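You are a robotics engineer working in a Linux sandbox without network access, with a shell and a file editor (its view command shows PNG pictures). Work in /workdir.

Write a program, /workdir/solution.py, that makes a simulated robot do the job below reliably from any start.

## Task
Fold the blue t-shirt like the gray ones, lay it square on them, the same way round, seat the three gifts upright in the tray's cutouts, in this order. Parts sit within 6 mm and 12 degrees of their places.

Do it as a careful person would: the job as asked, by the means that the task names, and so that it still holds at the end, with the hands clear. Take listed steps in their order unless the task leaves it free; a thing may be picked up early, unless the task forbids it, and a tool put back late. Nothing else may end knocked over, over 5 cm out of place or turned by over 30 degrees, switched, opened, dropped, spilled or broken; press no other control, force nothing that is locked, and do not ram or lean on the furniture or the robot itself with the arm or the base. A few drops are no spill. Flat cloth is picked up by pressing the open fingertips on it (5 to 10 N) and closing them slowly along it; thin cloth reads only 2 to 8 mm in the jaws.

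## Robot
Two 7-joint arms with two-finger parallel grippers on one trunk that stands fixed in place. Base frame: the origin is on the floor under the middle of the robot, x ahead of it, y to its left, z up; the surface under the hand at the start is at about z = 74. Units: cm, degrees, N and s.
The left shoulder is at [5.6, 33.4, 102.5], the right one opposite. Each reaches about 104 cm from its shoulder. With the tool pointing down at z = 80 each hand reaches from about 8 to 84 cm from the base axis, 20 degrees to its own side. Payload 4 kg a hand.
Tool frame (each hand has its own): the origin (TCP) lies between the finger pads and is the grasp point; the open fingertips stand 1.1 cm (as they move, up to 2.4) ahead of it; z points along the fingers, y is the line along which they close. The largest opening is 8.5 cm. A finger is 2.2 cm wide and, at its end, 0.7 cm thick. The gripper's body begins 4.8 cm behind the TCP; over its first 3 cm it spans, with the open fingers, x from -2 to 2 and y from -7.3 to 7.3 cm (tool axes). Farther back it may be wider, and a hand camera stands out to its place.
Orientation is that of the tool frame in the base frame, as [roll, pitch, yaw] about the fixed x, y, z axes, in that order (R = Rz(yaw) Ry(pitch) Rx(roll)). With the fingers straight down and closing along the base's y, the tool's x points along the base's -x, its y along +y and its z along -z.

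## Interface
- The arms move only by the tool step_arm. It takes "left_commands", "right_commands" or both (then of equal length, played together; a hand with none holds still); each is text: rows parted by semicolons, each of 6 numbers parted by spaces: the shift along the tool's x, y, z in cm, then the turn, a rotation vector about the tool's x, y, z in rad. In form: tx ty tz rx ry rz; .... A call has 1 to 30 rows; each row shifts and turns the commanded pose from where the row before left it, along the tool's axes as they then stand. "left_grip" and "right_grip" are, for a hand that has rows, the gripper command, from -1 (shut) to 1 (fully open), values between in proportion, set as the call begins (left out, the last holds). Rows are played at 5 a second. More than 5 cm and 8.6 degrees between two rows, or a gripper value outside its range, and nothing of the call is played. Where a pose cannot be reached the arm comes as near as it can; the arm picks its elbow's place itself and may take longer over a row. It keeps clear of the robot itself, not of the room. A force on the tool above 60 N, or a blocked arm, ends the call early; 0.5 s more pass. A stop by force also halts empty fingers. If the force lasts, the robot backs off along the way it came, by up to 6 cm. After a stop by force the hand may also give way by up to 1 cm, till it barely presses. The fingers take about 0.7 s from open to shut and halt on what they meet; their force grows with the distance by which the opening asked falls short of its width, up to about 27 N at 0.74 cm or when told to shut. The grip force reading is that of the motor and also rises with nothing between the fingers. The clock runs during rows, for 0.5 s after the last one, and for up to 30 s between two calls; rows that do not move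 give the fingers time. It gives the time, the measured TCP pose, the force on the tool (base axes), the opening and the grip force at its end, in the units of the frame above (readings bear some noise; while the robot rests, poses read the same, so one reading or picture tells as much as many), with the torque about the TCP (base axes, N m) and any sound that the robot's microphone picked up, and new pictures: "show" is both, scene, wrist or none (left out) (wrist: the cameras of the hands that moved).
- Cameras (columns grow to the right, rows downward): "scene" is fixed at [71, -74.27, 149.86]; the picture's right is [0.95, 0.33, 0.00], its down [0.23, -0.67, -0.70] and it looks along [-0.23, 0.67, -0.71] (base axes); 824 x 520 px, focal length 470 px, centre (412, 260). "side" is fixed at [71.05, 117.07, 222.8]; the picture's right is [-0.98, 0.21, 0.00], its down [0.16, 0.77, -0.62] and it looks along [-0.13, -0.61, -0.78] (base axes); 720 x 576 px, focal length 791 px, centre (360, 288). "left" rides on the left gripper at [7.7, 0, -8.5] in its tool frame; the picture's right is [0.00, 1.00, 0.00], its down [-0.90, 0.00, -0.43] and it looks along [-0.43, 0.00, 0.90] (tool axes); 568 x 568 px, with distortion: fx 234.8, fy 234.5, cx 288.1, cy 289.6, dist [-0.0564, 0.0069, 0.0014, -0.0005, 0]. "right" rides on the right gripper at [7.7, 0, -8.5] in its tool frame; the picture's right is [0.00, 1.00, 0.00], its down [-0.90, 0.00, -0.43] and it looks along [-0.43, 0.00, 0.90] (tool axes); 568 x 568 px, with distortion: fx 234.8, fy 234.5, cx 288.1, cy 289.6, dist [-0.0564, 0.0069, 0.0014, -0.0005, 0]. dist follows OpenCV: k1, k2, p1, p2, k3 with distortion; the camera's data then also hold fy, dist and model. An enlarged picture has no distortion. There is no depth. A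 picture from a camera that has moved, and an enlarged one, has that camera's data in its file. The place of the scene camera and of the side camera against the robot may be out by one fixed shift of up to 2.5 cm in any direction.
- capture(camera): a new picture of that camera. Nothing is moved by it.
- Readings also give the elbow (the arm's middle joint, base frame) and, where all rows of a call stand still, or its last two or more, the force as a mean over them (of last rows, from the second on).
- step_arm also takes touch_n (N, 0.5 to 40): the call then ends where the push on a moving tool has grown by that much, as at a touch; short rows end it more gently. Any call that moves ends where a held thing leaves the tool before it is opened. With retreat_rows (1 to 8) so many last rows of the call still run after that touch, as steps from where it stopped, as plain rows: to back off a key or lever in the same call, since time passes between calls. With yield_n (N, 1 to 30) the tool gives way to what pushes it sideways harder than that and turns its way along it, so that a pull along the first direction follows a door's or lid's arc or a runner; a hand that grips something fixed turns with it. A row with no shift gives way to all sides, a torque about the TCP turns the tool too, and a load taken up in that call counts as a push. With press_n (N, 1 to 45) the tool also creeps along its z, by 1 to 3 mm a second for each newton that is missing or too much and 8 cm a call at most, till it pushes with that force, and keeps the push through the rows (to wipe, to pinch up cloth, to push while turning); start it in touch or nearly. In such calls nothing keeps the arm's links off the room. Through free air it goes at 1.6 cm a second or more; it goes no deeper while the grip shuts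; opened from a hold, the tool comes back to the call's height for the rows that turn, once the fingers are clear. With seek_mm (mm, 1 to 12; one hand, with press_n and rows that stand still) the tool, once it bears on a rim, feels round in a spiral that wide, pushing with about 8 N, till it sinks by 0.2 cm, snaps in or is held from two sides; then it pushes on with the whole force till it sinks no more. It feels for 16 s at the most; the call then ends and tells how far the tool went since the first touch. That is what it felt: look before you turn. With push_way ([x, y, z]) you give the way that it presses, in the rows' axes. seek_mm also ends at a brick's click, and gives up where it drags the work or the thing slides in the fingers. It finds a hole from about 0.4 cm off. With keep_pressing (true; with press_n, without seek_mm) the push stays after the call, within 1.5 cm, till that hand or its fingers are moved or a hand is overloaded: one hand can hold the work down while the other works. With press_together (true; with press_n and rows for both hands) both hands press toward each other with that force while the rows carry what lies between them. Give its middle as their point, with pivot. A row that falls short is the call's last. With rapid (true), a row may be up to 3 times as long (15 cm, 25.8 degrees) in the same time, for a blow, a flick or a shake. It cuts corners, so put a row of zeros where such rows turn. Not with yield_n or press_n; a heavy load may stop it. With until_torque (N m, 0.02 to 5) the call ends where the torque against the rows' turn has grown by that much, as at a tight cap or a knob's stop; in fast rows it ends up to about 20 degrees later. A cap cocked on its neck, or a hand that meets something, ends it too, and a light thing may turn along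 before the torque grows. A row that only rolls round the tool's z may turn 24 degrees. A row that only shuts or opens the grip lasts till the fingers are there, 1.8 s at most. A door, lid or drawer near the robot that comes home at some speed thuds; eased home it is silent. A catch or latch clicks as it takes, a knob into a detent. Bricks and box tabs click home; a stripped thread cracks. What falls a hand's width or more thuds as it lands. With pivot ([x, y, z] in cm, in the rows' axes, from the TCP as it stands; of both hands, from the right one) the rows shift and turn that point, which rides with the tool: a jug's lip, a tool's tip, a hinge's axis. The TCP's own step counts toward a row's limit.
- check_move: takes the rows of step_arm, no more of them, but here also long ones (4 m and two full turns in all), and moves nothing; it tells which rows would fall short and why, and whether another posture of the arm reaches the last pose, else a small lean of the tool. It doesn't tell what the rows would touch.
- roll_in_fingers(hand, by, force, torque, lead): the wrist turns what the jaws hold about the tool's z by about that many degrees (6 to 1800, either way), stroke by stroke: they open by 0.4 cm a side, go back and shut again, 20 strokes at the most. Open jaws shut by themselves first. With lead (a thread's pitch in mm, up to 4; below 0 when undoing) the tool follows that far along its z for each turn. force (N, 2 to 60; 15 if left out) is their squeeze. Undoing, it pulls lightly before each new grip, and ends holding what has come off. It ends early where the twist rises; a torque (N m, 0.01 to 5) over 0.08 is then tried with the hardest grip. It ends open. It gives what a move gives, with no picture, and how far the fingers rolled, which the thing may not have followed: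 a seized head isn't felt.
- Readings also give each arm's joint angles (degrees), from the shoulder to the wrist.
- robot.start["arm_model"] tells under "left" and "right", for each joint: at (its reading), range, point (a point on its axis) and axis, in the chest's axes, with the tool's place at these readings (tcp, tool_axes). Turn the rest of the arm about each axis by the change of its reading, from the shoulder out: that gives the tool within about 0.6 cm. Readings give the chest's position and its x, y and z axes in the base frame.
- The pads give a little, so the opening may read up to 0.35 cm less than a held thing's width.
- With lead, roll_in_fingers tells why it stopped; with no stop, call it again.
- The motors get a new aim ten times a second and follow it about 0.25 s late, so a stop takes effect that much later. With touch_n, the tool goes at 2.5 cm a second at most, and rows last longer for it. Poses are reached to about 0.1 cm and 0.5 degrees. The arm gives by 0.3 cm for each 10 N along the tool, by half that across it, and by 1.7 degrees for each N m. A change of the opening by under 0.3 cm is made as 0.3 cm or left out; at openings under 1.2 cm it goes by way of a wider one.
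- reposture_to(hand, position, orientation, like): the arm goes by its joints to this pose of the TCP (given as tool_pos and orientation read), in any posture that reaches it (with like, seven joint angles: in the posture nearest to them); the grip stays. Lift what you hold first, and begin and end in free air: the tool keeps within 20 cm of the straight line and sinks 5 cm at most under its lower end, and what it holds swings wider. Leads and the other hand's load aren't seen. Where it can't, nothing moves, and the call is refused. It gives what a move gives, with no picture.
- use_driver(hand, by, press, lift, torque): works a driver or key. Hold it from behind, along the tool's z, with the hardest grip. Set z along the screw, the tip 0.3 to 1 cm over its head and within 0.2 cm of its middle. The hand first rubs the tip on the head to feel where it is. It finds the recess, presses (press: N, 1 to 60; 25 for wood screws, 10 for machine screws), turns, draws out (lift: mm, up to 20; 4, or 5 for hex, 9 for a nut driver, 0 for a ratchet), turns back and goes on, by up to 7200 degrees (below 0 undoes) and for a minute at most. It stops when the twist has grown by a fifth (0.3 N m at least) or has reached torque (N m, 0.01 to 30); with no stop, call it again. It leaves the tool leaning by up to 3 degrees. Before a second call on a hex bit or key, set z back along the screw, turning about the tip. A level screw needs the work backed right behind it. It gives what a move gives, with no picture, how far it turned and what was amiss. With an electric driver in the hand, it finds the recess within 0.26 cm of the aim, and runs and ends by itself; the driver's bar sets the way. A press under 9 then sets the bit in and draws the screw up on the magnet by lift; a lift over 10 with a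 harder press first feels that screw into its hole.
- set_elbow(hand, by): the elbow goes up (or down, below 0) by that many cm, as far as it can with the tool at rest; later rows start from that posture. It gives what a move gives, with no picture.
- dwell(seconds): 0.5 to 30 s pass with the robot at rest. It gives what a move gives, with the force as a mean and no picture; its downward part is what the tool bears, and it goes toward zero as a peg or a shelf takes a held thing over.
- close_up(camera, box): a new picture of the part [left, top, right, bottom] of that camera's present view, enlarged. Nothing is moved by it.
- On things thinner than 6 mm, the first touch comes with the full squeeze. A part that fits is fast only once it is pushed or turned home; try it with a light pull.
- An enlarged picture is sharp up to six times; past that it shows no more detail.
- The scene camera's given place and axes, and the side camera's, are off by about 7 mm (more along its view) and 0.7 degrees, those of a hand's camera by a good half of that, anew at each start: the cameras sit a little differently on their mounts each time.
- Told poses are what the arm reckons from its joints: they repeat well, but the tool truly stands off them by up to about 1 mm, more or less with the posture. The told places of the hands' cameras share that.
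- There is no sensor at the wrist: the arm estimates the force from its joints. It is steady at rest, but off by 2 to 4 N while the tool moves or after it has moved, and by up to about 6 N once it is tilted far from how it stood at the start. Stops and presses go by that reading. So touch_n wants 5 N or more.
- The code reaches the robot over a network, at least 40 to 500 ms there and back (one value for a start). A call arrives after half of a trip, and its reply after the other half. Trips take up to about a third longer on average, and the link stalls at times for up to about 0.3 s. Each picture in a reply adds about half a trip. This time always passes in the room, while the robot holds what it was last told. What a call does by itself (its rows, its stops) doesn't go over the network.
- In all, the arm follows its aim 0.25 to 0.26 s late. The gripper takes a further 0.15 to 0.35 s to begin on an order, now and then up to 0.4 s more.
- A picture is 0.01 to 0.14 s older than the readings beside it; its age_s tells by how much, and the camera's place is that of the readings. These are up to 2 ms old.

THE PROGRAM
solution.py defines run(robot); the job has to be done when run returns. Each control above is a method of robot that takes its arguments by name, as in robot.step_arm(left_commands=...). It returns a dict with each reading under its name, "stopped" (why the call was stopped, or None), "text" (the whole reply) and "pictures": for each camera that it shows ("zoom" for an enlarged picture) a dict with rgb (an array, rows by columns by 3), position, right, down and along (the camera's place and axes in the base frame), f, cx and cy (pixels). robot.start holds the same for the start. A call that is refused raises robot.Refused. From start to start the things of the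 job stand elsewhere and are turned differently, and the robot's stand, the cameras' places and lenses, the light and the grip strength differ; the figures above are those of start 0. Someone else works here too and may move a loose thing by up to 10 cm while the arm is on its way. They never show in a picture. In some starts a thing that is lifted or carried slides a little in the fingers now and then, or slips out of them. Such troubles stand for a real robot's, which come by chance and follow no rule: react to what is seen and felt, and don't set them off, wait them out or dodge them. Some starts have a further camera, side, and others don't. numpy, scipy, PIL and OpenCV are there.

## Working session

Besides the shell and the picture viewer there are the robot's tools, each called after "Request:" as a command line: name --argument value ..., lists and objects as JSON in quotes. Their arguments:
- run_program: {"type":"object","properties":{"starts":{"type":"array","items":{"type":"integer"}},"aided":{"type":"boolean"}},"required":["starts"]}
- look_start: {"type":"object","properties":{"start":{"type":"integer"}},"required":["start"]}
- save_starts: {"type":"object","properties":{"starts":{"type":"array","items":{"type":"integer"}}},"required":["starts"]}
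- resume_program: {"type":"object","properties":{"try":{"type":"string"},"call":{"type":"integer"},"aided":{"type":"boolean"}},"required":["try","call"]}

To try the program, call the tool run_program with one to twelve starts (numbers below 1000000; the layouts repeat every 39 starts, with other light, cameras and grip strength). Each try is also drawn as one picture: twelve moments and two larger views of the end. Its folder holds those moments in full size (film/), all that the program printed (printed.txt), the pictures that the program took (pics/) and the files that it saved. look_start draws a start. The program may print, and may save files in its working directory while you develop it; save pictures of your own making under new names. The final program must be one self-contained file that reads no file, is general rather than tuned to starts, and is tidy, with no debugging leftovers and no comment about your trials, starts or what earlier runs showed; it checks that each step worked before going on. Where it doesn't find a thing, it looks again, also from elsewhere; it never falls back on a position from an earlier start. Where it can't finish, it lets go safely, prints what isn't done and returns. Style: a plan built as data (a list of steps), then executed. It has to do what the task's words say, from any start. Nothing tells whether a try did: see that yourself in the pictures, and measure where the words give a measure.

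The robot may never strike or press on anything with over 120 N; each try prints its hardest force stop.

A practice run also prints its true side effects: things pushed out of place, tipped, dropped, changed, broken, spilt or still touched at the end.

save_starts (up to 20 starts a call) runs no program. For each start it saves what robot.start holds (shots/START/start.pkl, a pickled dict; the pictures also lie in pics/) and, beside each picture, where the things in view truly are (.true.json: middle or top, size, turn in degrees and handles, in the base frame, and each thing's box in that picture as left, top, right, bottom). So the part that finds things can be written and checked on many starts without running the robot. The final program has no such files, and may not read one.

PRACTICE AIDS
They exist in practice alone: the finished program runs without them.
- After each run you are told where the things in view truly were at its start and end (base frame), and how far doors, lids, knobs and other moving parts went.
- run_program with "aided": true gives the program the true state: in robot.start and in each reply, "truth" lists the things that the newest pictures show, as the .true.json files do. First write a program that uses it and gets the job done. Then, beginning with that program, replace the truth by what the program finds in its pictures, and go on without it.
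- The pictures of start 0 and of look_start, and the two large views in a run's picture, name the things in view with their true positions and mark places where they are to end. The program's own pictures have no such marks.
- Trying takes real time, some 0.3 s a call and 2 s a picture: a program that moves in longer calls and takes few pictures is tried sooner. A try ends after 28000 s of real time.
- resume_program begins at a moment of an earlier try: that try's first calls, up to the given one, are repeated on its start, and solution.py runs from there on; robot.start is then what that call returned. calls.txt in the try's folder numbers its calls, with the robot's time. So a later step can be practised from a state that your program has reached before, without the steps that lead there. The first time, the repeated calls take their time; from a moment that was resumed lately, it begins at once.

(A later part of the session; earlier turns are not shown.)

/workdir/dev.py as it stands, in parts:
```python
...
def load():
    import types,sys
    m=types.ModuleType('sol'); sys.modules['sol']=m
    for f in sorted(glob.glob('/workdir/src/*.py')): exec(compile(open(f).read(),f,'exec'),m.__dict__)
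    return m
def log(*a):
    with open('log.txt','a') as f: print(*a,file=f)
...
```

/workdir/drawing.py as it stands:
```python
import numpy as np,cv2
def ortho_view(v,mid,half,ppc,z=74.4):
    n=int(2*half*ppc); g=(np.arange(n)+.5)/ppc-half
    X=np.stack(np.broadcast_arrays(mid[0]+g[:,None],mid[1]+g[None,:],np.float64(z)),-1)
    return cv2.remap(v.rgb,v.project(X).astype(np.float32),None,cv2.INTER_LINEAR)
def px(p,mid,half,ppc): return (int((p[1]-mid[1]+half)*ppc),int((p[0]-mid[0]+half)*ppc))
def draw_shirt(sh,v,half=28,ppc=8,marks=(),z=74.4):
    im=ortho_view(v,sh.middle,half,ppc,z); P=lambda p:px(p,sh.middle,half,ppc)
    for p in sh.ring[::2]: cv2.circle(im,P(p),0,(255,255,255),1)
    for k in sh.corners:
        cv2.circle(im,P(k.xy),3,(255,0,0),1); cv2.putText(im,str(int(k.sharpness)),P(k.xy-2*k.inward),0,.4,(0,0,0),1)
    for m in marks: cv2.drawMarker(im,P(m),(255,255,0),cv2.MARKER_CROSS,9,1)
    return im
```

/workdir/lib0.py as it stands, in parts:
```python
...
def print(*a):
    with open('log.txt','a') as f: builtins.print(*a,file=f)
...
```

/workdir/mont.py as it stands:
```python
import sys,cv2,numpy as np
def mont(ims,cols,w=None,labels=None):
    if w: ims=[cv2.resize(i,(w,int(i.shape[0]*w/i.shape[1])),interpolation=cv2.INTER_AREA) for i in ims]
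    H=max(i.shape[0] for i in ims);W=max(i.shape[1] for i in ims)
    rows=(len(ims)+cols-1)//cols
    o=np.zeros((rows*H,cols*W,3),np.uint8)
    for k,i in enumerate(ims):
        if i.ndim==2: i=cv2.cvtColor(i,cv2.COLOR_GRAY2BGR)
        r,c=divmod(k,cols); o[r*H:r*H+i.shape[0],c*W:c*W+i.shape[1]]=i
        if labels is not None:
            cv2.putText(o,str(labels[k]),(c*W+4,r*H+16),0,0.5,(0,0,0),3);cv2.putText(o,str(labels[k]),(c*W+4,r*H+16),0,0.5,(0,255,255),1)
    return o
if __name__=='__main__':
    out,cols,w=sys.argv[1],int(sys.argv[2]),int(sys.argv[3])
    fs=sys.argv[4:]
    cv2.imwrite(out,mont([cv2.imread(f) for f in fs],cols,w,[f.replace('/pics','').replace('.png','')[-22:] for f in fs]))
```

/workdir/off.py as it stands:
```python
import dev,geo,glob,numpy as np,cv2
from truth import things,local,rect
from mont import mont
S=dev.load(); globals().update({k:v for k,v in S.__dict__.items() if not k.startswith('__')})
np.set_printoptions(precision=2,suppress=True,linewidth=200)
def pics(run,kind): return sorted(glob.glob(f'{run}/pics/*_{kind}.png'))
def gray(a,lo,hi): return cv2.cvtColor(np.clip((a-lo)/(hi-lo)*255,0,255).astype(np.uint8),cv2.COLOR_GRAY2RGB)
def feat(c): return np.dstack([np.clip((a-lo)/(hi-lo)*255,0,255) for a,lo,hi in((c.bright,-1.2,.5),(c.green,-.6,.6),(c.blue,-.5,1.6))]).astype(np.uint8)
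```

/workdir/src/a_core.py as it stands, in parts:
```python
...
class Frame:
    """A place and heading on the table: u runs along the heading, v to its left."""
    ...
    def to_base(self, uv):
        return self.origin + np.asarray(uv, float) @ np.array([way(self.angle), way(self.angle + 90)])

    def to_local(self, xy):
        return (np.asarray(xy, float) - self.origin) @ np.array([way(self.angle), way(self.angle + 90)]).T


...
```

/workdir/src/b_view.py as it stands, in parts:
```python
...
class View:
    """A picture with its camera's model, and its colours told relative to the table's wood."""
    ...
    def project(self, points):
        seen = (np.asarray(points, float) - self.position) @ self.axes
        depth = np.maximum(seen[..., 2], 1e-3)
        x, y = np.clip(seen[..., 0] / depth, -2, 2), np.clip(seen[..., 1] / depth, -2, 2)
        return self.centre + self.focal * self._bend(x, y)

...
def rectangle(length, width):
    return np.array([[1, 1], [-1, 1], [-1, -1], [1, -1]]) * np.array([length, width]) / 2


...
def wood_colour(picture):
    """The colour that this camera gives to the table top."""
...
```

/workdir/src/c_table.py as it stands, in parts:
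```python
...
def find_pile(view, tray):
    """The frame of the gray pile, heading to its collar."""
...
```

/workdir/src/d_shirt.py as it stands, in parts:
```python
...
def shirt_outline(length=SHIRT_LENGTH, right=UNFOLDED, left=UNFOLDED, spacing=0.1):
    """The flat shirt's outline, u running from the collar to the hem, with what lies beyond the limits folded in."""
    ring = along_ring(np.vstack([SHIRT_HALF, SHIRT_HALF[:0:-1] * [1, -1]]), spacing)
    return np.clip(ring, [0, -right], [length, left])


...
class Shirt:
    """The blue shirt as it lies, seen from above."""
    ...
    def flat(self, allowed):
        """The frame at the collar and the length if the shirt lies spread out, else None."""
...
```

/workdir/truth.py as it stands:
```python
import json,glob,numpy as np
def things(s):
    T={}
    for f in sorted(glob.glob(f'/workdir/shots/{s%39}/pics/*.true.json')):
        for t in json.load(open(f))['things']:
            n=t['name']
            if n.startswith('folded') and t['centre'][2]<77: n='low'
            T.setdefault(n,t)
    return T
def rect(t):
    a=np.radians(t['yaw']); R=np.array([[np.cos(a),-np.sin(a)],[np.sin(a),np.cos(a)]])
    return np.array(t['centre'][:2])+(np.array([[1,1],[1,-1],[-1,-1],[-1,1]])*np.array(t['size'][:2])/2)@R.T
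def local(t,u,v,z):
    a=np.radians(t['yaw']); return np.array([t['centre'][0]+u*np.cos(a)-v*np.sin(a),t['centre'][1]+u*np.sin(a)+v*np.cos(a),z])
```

```bash
cd /workdir; cat > fin.py <<'E'
"""final shirt outline in the true pile frame"""
import re,sys
from off import *
from scipy.spatial.transform import Rotation as Rot
def final(r,which=-1):
    txt=open(r+'/log.txt').read(); s=int(r.split('start')[1]); T=things(s)['folded gray t-shirt']
    pile=Frame(np.array(T['centre'][:2]),T['yaw']+90)
    sec=[x for x in re.split(r'^== ',txt,flags=re.M) if x.startswith('square')][which]
    lay=[x for x in re.split(r'^== ',txt,flags=re.M) if x.startswith('lay the shirt')][which]
    pic=re.findall(r"close_up .*'camera': '(left|right)'.* pic (\S+)",sec)[-1]
    w=wood_colour(geo.load(r+'/pics/'+re.search(r"capture .*'"+pic[0]+r"'.* pic (\S+)",txt)[1]))
    sh=np.array(re.findall("'"+pic[0]+r"': array\(\[(.*?)\]\)",txt)[-1].split(','),float)
    v=View(geo.load(r+'/pics/'+pic[1]),w,sh); shirt=Shirt([v],79.8); uv=pile.to_local(shirt.ring)
    tips=[]
    for h in 'lr':
        m=[m for m in re.finditer(r'^    '+h+r' \[(.*?)\] \[(.*?)\] F\[.*?\] w(\S+)/',lay,re.M) if float(m[3])<1.5][-1]
        tips.append(pile.to_local((np.array(m[1].split(','),float)+2.4*Rot.from_euler('xyz',np.array(m[2].split(','),float),degrees=True).as_matrix()[:,2])[:2]))
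    p2=re.findall(r"close_up .*'camera': '(left|right)'.* pic (\S+)",lay)[0]
    v2=View(geo.load(r+'/pics/'+p2[1]),w,sh); tr=things(s)['gift tray']; fp=find_pile(v2,Frame(np.array(tr['centre'][:2]),tr['yaw']+90))
    return v,shirt,pile,uv,np.array(tips),pile.to_local(fp.origin)
def draw(v,pile,uv,tips,ppc=12):
    g=(np.arange(32*ppc)+.5)/ppc-16; U,V=np.meshgrid(-g,-g,indexing='ij'); xy=pile.to_base(np.stack([U,V],-1))
    im=cv2.remap(v.rgb,v.project(np.concatenate([xy,np.full((*U.shape,1),79.8)],-1)).astype(np.float32),None,cv2.INTER_LINEAR)
    P=lambda q:(int((16-q[1])*ppc),int((16-q[0])*ppc))
    cv2.rectangle(im,P((11.45,9.45)),P((-11.45,-9.45)),(255,255,0),1)
    for t in tips: cv2.drawMarker(im,P(t),(255,0,0),cv2.MARKER_CROSS,9,1)
    return im[:,:,::-1]
if __name__=='__main__':
    ims=[];lab=[]
    for r in sorted(glob.glob(sys.argv[1])):
      n=len(re.findall('^== square',open(r+'/log.txt').read(),re.M))
      for k in range(n):
        v,shirt,pile,uv,tips,fp=final(r,k); u,w=uv.T
        side=(u>-9)&(u<6); back=(np.abs(w)<6.5)&(u<0)
        print(r[-4:],f'u {u.min():.1f}({np.median(u[back]):.1f})..{u.max():.1f}  v {w.min():.1f}({np.median(w[side&(w<0)]):.1f})..{w.max():.1f}({np.median(w[side&(w>0)]):.1f}) area {shirt.area:.0f} tips',tips.ravel().round(1),'pile err',fp.round(1))
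        ims.append(draw(v,pile,uv,tips)); lab.append(r[-4:])
    cv2.imwrite('v/a.png',mont(ims,min(len(ims),4 if len(ims)>6 else 3),384,lab))
E
python3 fin.py 'runs/016*'
```

```text
2030 u -12.4(-12.0)..9.7  v -8.2(-7.9)..9.7(9.0) area 352 tips [-7.7  7.3 -7.9 -6. ] pile err [0.  0.2]
2032 u -11.2(-10.9)..10.0  v -9.7(-9.0)..9.2(8.7) area 361 tips [-7.9  6.9 -7.3 -7.5] pile err [0.4 0. ]
2034 u -10.5(-10.2)..12.2  v -11.2(-9.8)..7.2(7.0) area 368 tips [-5.8  6.2 -7.1 -7. ] pile err [ 0.1 -0.4]
2037 u -10.0(-10.0)..11.2  v -9.2(-8.4)..8.4(7.9) area 342 tips [-5.7  5.8 -5.4 -6.5] pile err [ 0.7 -0.2]
2040 u -9.6(-9.5)..12.6  v -9.5(-8.5)..8.8(8.6) area 377 tips [-6.1  6.8 -6.3 -6.9] pile err [-0.1  0.1]
2042 u -11.2(-11.0)..9.9  v -10.1(-9.4)..8.7(8.0) area 342 tips [-7.6  7.  -8.2 -6.7] pile err [0.4 0. ]
```

View /workdir/v/a.png

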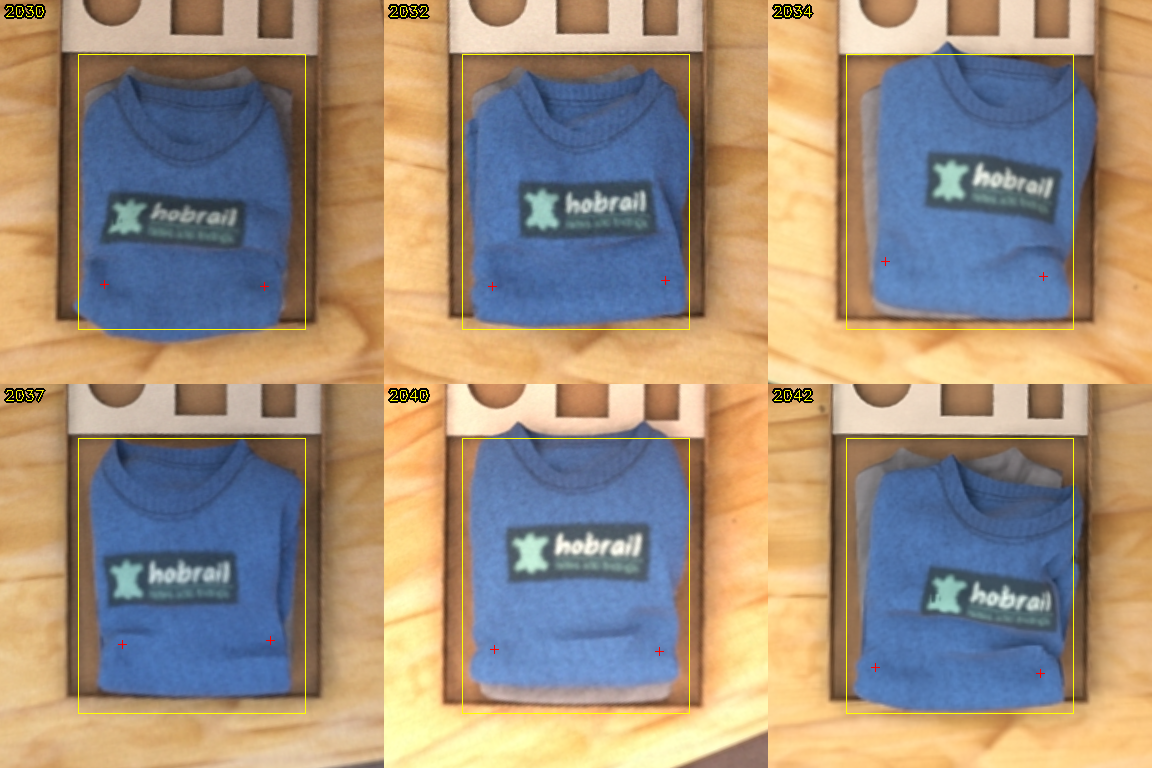

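```bash
cd /workdir; python3 - <<'E'
import glob,cv2
from mont import mont
ims=[];lab=[]
for r,n in (('runs/016_start2034',(3,4,5,6)),('runs/016_start2042',(9,10,12,13))):
    for k in n:
        f=glob.glob(r+f'/look{k:02d}*.png')[0]; ims.append(cv2.imread(f)[:, 20:-20]); lab.append(r[-4:]+' '+f.split('look')[1][:-4][:14])
cv2.imwrite('v/a.png',mont(ims,4,400,lab))
E
grep -h "LOOK\|>>\|==\|spreading" runs/016_start2042/log.txt | cut -c1-90 | head -40
```

```text
== look over the table
== spread the shirt out face down
LOOK 1 spread_shirt area 290 print 0 whole True hems 0 [46.7 10.1]
>> shake_out
LOOK 2 shake_out area 916 print 0 whole True hems 0 [53.7 15.6]
>> shake_out
LOOK 3 shake_out area 792 print 6 whole True hems 0 [55.2 14.4]
>> shake_out
LOOK 4 shake_out area 857 print 0 whole True hems 1 [54.4 13.5]
>> lay_flat
LOOK 5 lay_flat area 1272 print 17 whole True hems 1 [51.6 16.6]
>> lay_sideways
LOOK 6 lay_sideways area 863 print 4 whole True hems 1 [50.4 13.3]
>> lay_flat
LOOK 7 lay_flat area 1214 print 0 whole True hems 1 [53.1 15.5]
>> lay_flat
LOOK 8 lay_flat area 1242 print 0 whole True hems 1 [53.5 14.9]
>> lay_flat
LOOK 9 lay_flat area 1356 print 0 whole True hems 2 [52.6 13.2]
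== fold the shirt's right side in
LOOK 10 fold_side area 976 print 0 whole True hems 0 [51.9 17.6]
== fold the shirt's left side in
LOOK 11 fold_side area 709 print 0 whole True hems 0 [53.3 14.6]
LOOK 12 fold_side area 688 print 0 whole True hems 0 [52.9 14.3]
== fold the shirt's hem up
LOOK 13 fold_hem_up area 352 print 0 whole True hems 0 [43.5 11.7]
== lay the shirt on the pile
== square the shirt with the pile
LOOK 14 square_shirt area 345 print 14 whole True hems 0 [ 45.  -23.5]
== find the gifts
== calibrate the left camera
== bring the tin
== calibrate the right camera
== seat the tin
== bring the purse
== seat the purse
== bring the brush
== stand the brush up
== seat the brush
== take the hands away
```

View /workdir/v/a.png

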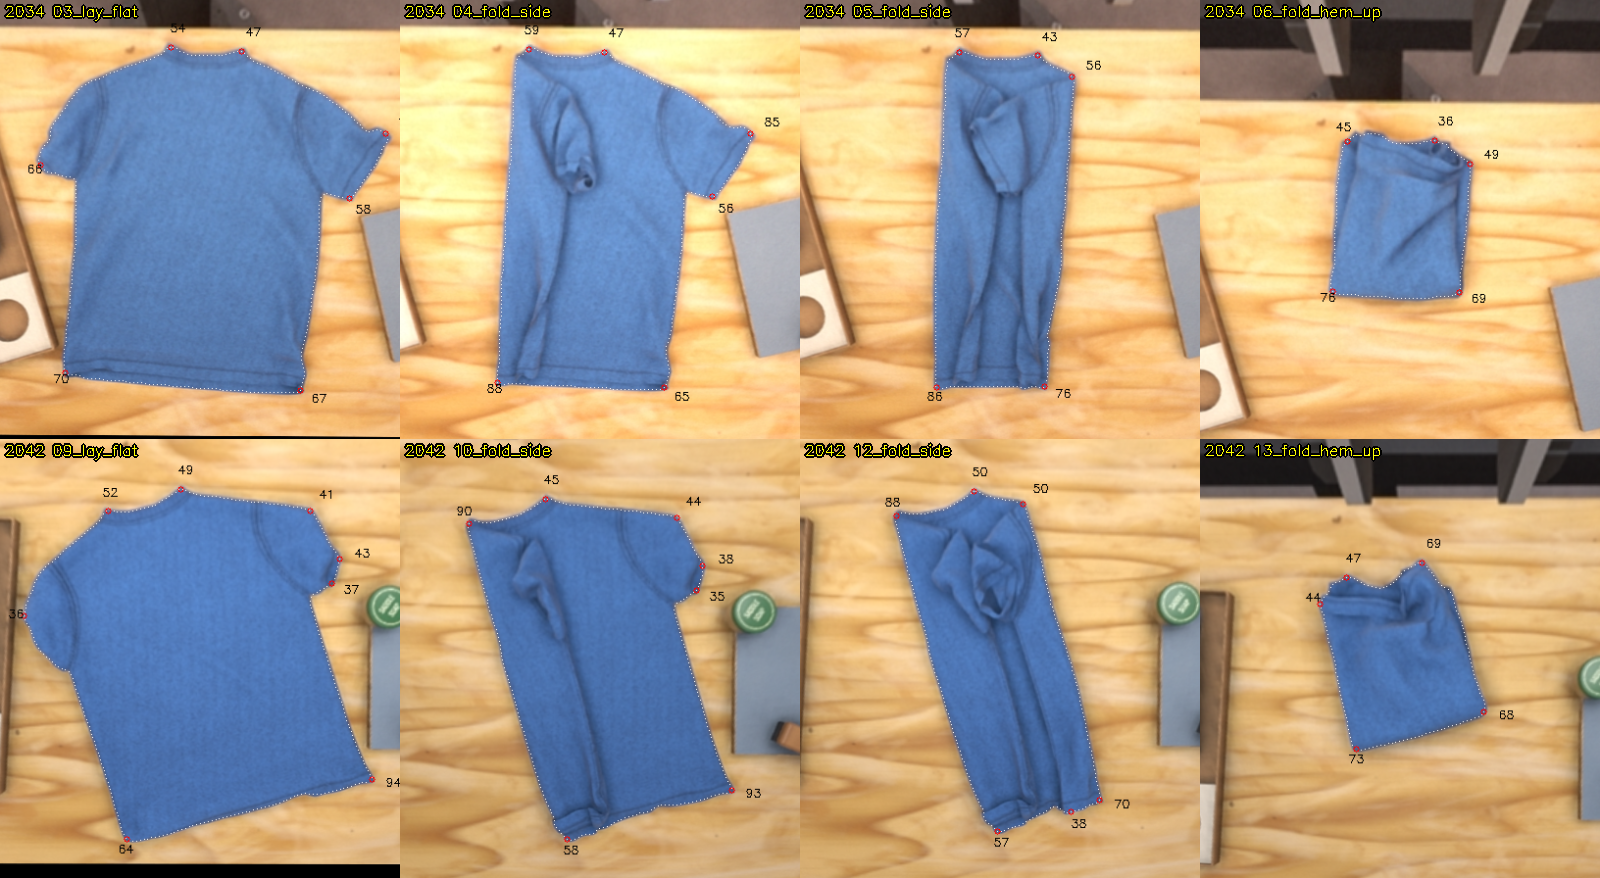

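```bash
cd /workdir; cat > sides.py <<'E'
"""side folds: pinch, release and the resulting fold line in a collar-true frame"""
import re,sys
from off import *
from scipy.spatial.transform import Rotation as Rot
from scipy.spatial import cKDTree
from scipy import optimize
def tip(m): return np.array(m[2].split(','),float)+2.4*Rot.from_euler('xyz',np.array(m[3].split(','),float),degrees=True).as_matrix()[:,2]
def part_fit(shirt,start,L,keep):
    tree=cKDTree(shirt_outline(L)); ring=shirt.ring[keep(*start.to_local(shirt.ring).T)]
    fr=lambda x:Frame(start.origin+x[:2],start.angle+x[2])
    x=optimize.minimize(lambda x:np.log1p((tree.query(fr(x).to_local(ring))[0]/.7)**2).mean(),np.zeros(3),method='Nelder-Mead',options={'initial_simplex':np.vstack([np.zeros(3),np.diag([1.,1.,2.])])}).x
    return fr(x)
def collar(shirt,f):
    c=[f.to_local(k.xy) for k in shirt.corners]; c=[p for p in c if p[0]<3 and abs(p[1])<9]
    return ' '.join(f'{p[1]:.1f}' for p in sorted(c,key=lambda p:p[1]))
for r in sorted(glob.glob(sys.argv[1])):
    txt=open(r+'/log.txt').read(); W={}
    for h in HANDS: W[h]=wood_colour(geo.load(r+'/pics/'+re.search(r"capture .*'"+h+r"'.* pic (\S+)",txt)[1]))
    def look(m): return Shirt([View(geo.load(r+'/pics/'+m[2]),W[m[1]])],74.6)
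    pics=list(re.finditer(r"close_up .*'camera': '(left|right)'.* pic (\S+)",txt))
    f=None
    for m in re.finditer(r">> fold_side (left|right)",txt):
        nxt=re.search(r'^(>> |== )',txt[m.end():],re.M); end=m.end()+(nxt.start() if nxt else 10**9)
        after=[p for p in pics if m.end()<p.start()<end]; before=[p for p in pics if p.start()<m.start()][-1]
        if not after: continue
        side=SIDE[m[1]]; a,b=look(before),look(after[-1])
        if m[1]=='right':
            fl=a.flat(9)
            if not fl: continue
            f,L=fl
        if f is None: continue
        rows=list(re.finditer(r'^    ([lr]) \[(.*?)\] \[(.*?)\] F\[.*?\] w(\S+)/(\S+)',txt[m.end():end],re.M)); held={}; moves=[]
        for x in rows:
            if float(x[4])<1.5 and float(x[4])>.05: held.setdefault(x[1],[]).append(tip(x))
            elif x[1] in held: p=held.pop(x[1]); moves.append((f.to_local(p[0][:2])*[1,side],f.to_local(p[-1][:2])*[1,side]))
        moves.sort(key=lambda t:t[0][0]); c0=collar(a,f)
        g=part_fit(b,f,L,(lambda u,v:(v>-4.5)&~((u<21)&(v>11))) if side<0 else (lambda u,v:np.abs(v)<5)) if side<0 else f
        u,v=(g.to_local(b.ring)*[1,side]).T
        print(r[-4:],m[1][0],len(after),' '.join(f'({p[0]:.0f},{p[1]:.1f})>{q[1]:.1f} mid {(p[1]+q[1])/2:.1f}' for p,q in moves),'| line',' '.join(f'{v[np.abs(u-k)<.5].max():.1f}' for k in (4,8,12,20,30,38)),'| moved',f.to_local(g.origin).round(1),round(g.angle-f.angle,1),'| collar',c0,'>',collar(b,g))
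        f=g
E
python3 sides.py 'runs/01[36]*'
```

```text
t101 r 5 (13,20.3)>-0.9 mid 9.7 (38,17.1)>4.1 mid 10.6 | line 8.0 8.2 4.6 4.3 3.8 3.5 | moved [-0.4  0.2] -2.2 | collar -4.7 4.0 > -5.1 3.6
rt78 r 1 (12,19.6)>-1.6 mid 9.0 (41,13.4)>4.3 mid 8.8 | line 8.5 8.6 8.6 8.6 8.7 8.2 | moved [0.1 0.1] -0.3 | collar -4.7 5.0 > -8.5 -5.0 4.8
rt78 l 1 (12,22.1)>-5.1 mid 8.5 (41,14.7)>2.4 mid 8.6 | line 7.2 7.7 7.8 8.0 7.9 8.1 | moved [0. 0.] 0.0 | collar -8.5 -5.0 4.8 > -8.3 -4.8 5.4
rt80 r 1 (13,18.4)>0.1 mid 9.2 (40,15.7)>2.0 mid 8.8 | line 7.7 7.7 7.6 7.3 6.5 6.6 | moved [ 0.5 -0.1] -0.6 | collar -5.8 4.3 > -6.6 4.1
rt80 l 1 (9,22.5)>-3.4 mid 9.6 (40,13.8)>5.7 mid 9.7 | line 8.3 8.3 8.5 8.7 9.7 10.1 | moved [0. 0.] 0.0 | collar -6.6 4.1 > -5.5 5.4 7.9
rt81 r 2 (12,18.3)>-0.1 mid 9.1 (39,11.9)>3.8 mid 7.8 | line 7.3 7.5 8.0 8.2 8.3 7.1 | moved [0.8 0.6] -2.6 | collar -5.0 4.1 > -6.5 3.4
rt81 l 2 (11,18.1)>0.7 mid 9.4 (41,7.9)>2.4 mid 5.2 | line 8.5 8.8 8.6 8.9 8.4 6.5 | moved [0. 0.] 0.0 | collar -6.5 3.4 > -6.5 3.6 7.8
rt83 r 1 (13,18.5)>-0.5 mid 9.0 (41,14.3)>3.0 mid 8.6 | line 8.2 8.6 8.6 8.5 8.5 8.1 | moved [0.8 0.1] -1.3 | collar -4.5 4.2 > -5.4 3.5
rt83 l 1 (9,15.4)>2.0 mid 8.7 (41,14.7)>2.4 mid 8.5 | line 8.2 8.1 8.0 8.0 7.2 6.8 | moved [0. 0.] 0.0 | collar -5.4 3.5 > -5.0 4.5
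rt86 r 4 (12,19.7)>-1.8 mid 9.0 (34,12.7)>2.6 mid 7.7 | line 7.4 7.7 7.6 7.5 7.1 6.1 | moved [0.6 0.5] -0.8 | collar -4.9 5.0 > -5.5 4.6
rt86 l 2 (9,21.5)>-2.5 mid 9.5 (35,14.0)>3.5 mid 8.7 | line 9.1 9.0 8.9 9.1 8.7 8.7 | moved [0. 0.] 0.0 | collar -5.5 4.6 > -5.3 5.0 8.9
```

```bash
cd /workdir; ls; wc -l src/*.py; cat dev.py exp.py hooks.py
```

```text
__pycache__
brief.py
dev.py
drawing.py
e1.py
exp.py
exp_full.py
fake.py
fin.py
gdata.py
geo.py
gl.py
hooks.py
kin.py
lib0.py
looks.py
mont.py
nears.py
off.py
pics
runs
shots
sides.py
solution.py
src
start0
sub.py
t1.py
t10.py
t11.py
t2.py
t3.py
t4.py
t5.py
t6.py
t7.py
t8.py
t9.py
truth.py
v
  307 src/a_core.py
  162 src/b_view.py
  102 src/c_table.py
   99 src/d_shirt.py
  137 src/d_things.py
  146 src/e_cloth.py
   91 src/f_job.py
  293 src/g_fold.py
  270 src/h_gifts.py
   66 src/i_plan.py
 1673 total
"""dev harness: wraps the robot to log calls; loads src/*.py into one namespace"""
import glob,time,os,json,pickle,traceback
import numpy as np
def source(): return '\n\n'.join(open(f).read() for f in sorted(glob.glob('/workdir/src/*.py')))
def load():
    import types,sys
    m=types.ModuleType('sol'); sys.modules['sol']=m
    for f in sorted(glob.glob('/workdir/src/*.py')): exec(compile(open(f).read(),f,'exec'),m.__dict__)
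    return m
def log(*a):
    with open('log.txt','a') as f: print(*a,file=f)
class Spy:
    def __init__(s,r):
        s._r=r; s.start=r.start; s.Refused=r.Refused; s.n=0; s.t=r.start.get('time_s',0); s.truth={}; s.w0=time.time()
        s._truth(r.start)
    def _truth(s,r):
        for t in r.get('truth',[]) or []: s.truth[t['name'] if not(t['name'].startswith('folded') and t['centre'][2]<77) else 'low']=t
    def __getattr__(s,name):
        f=getattr(s._r,name)
        def g(**k):
            t=time.time(); s.n+=1
            try: r=f(**k)
            except Exception as e:
                log(f'#{s.n} {name} REFUSED {e}'); raise
            s._truth(r)
            o=f'#{s.n} {name} {time.time()-t:.0f}s'
            if 'time_s' in r:
                o+=f" sim {r['time_s']-s.t:.1f} T={r['time_s']}"; s.t=r['time_s']
                for h in('left','right'):
                    if h+'_commands' in k or k.get('hand')==h:
                        o+=f"\n    {h[0]} {r[h+'_tool_pos']} {r[h+'_orientation']} F{r[h+'_force']} w{r[h+'_gripper_width']}/{r[h+'_gripper_force']} J{[round(x) for x in r[h+'_joint angles']]}"
                extra=[l for l in r['text'].split('\n') if not l.startswith(('left_','right_','time_s','chest','left joints allow','right joints allow'))]
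                if extra: o+='\n    ! '+' | '.join(extra)[:400]
            else: o+=' '+str(k)[:80]
            if r.get('pictures'): o+=' pic '+sorted(glob.glob('pics/*.png'))[-1][5:]
            log(o); return r
        return g
import dev,time,os,numpy as np,geo,traceback
from dev import log
S=dev.load()
def both(*a): log(*a); print(*a)
S.print=both
import hooks; hooks.install(S)
JOBS=[]; hooks.plan_hooks(S,JOBS)
def run(robot):
    s=int(os.getcwd().split('start')[1]); t0=time.time()
    if 1000<=s<2000:
        S.PLAN[:]=S.PLAN[:1]+S.PLAN[7:]
        init=S.Room.__init__
        def room_init(self,views,tray):
            init(self,views,tray); self.add(S.Shirt(views).ring)
        S.Room.__init__=room_init
    try: S.run(robot)
    except Exception: both('EXC',traceback.format_exc())
    JOBS[0].peek()
    log('wall',time.time()-t0)
"""dev hooks: logs and pictures around the solution's functions"""
import numpy as np,geo,cv2
from dev import log
from drawing import draw_shirt
N=[0]; TAG=['heap']
def install(S):
    def watch(name):
        f=getattr(S,name)
        def g(*a,**k):
            log('>>',name,*[x for x in a if isinstance(x,str)]); TAG[0]=name; return f(*a,**k)
        setattr(S,name,g)
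    for n in 'lay_flat lay_sideways shake_out fetch put_shirt_down fold_side fold_hem_up stack_shirt'.split(): watch(n)
    gift_hooks(S)
    init=S.Shirt.__init__
    def shirt_init(self,views,z=74.4):
        init(self,views,z)
        if len(views)==1:
            N[0]+=1; geo.save(f'look{N[0]:02d}_{TAG[0]}.png',draw_shirt(self,views[0],28,8,z=z))
            log('LOOK',N[0],TAG[0],f'area {self.area:.0f} print {self.print_area:.0f} whole {self.whole} hems {len(self.hems())}',self.middle.round(1))
    S.Shirt.__init__=shirt_init
    fit=S.Shirt.fit
    def shirt_fit(self,start,*shape,**k):
        f,m=fit(self,start,*shape,**k); uv=f.to_local(self.ring)
        log('FIT',f.origin.round(1),round(f.angle,1),'miss',round(m,2),'u',uv[:,0].min().round(1),uv[:,0].max().round(1),'v',' '.join(f'{uv[np.abs(uv[:,0]-u)<.5,1].min():.1f}/{uv[np.abs(uv[:,0]-u)<.5,1].max():.1f}' for u in (5,12,19,28,36) if uv[:,0].min()+1<u<uv[:,0].max()-1)); return f,m
    S.Shirt.fit=shirt_fit
    def peek(job,mid=None,r=22):
        p=job.arms.robot.start['pictures']['scene']; v=S.View(p,np.ones(3))
        mid=S.at(job.tray.origin,86) if mid is None else mid
        c=v.project(np.array(mid,float)); h=r*p['f']/np.linalg.norm(mid-v.position)
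        box=[max(c[0]-h,0),max(c[1]-h,0),min(c[0]+h,p['rgb'].shape[1]),min(c[1]+h,p['rgb'].shape[0])]
        try: im=job.arms.close_up('scene',box)['rgb']
        except Exception as e: log('peek failed',e); return
        N[0]+=1; geo.save(f'look{N[0]:02d}_peek.png',cv2.resize(im,(448,448),interpolation=cv2.INTER_AREA))
    S.Job.peek=peek

def gift_hooks(S):
    def tile(view,mid,z,pts,tag):
        p=dict(rgb=view.rgb,position=view.position,right=view.axes[:,0],down=view.axes[:,1],along=view.axes[:,2],f=view.focal[0],fy=view.focal[1],cx=view.centre[0],cy=view.centre[1])
        im=geo.ortho(p,z,mid[0]-6,mid[0]+6,mid[1]-6,mid[1]+6,20).copy()
        for q in pts: cv2.circle(im,tuple(int(x) for x in((q-mid+6)*20)[::-1]),0,(0,255,255),1)
        N[0]+=1; geo.save(f'gift{N[0]:02d}_{tag}.png',im)
    mg=S.measure_gift
    def measure_gift(view,g):
        m=g.frame.origin
        try: mg(view,g)
        except S.Trouble: tile(view,m,74+g.height,[],g.name+'X'); log('GIFT',g.name,'not seen at',m.round(1)); raise
        tile(view,m,74+g.height,g.outline(),g.name); log('GIFT',g.name,g.frame.origin.round(2),round(g.frame.angle,1),g.upright)
    S.measure_gift=measure_gift
    mc=S.measure_cutout
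    def measure_cutout(view,place):
        try: f=mc(view,place); l,w=7,3
        except S.Trouble: tile(view,place.origin,75.55,[],'cutX'); log('CUT not seen'); raise
        tile(view,place.origin,75.55,f.to_base(S.along_ring(S.rectangle(l,w),.3)),'cut'); log('CUT',f.origin.round(2),round(f.angle,1)); return f
    S.measure_cutout=measure_cutout
    ht=S.height_of_top
    def height_of_top(*a):
        r=ht(*a); log('TOP',round(r,2)); return r
    S.height_of_top=height_of_top
    wi=S.within_insert
    def within_insert(view,gift):
        chart = S.Chart([view], S.INSERT_TOP, gift.frame.origin - 7, gift.frame.origin + 7, 6)
        ring = gift.frame.to_base(S.along_ring(S.rectangle(gift.length + 1.6, gift.width + 1.6), 0.3))
        log('RING',np.percentile(chart.sample(chart.blue, ring),[10,25,40,75]).round(2)); return wi(view,gift)
    S.within_insert=within_insert
def plan_hooks(S,jobs):
    for st in S.PLAN:
        def wrapped(job,*a,st=st,f=st.action):
            jobs[:]=[job]; log('==',st.name); TAG[0]=f.__name__
            f(job,*a)
            if f.__name__=='calibrate': log('SHIFT',job.eyes.shift)
            if f.__name__=='survey': log('work',job.work,'tray',job.tray)
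            if f.__name__=='locate_gifts': log('relay',job.relay)
        wrapped.__name__=st.action.__name__; st.action=wrapped
```

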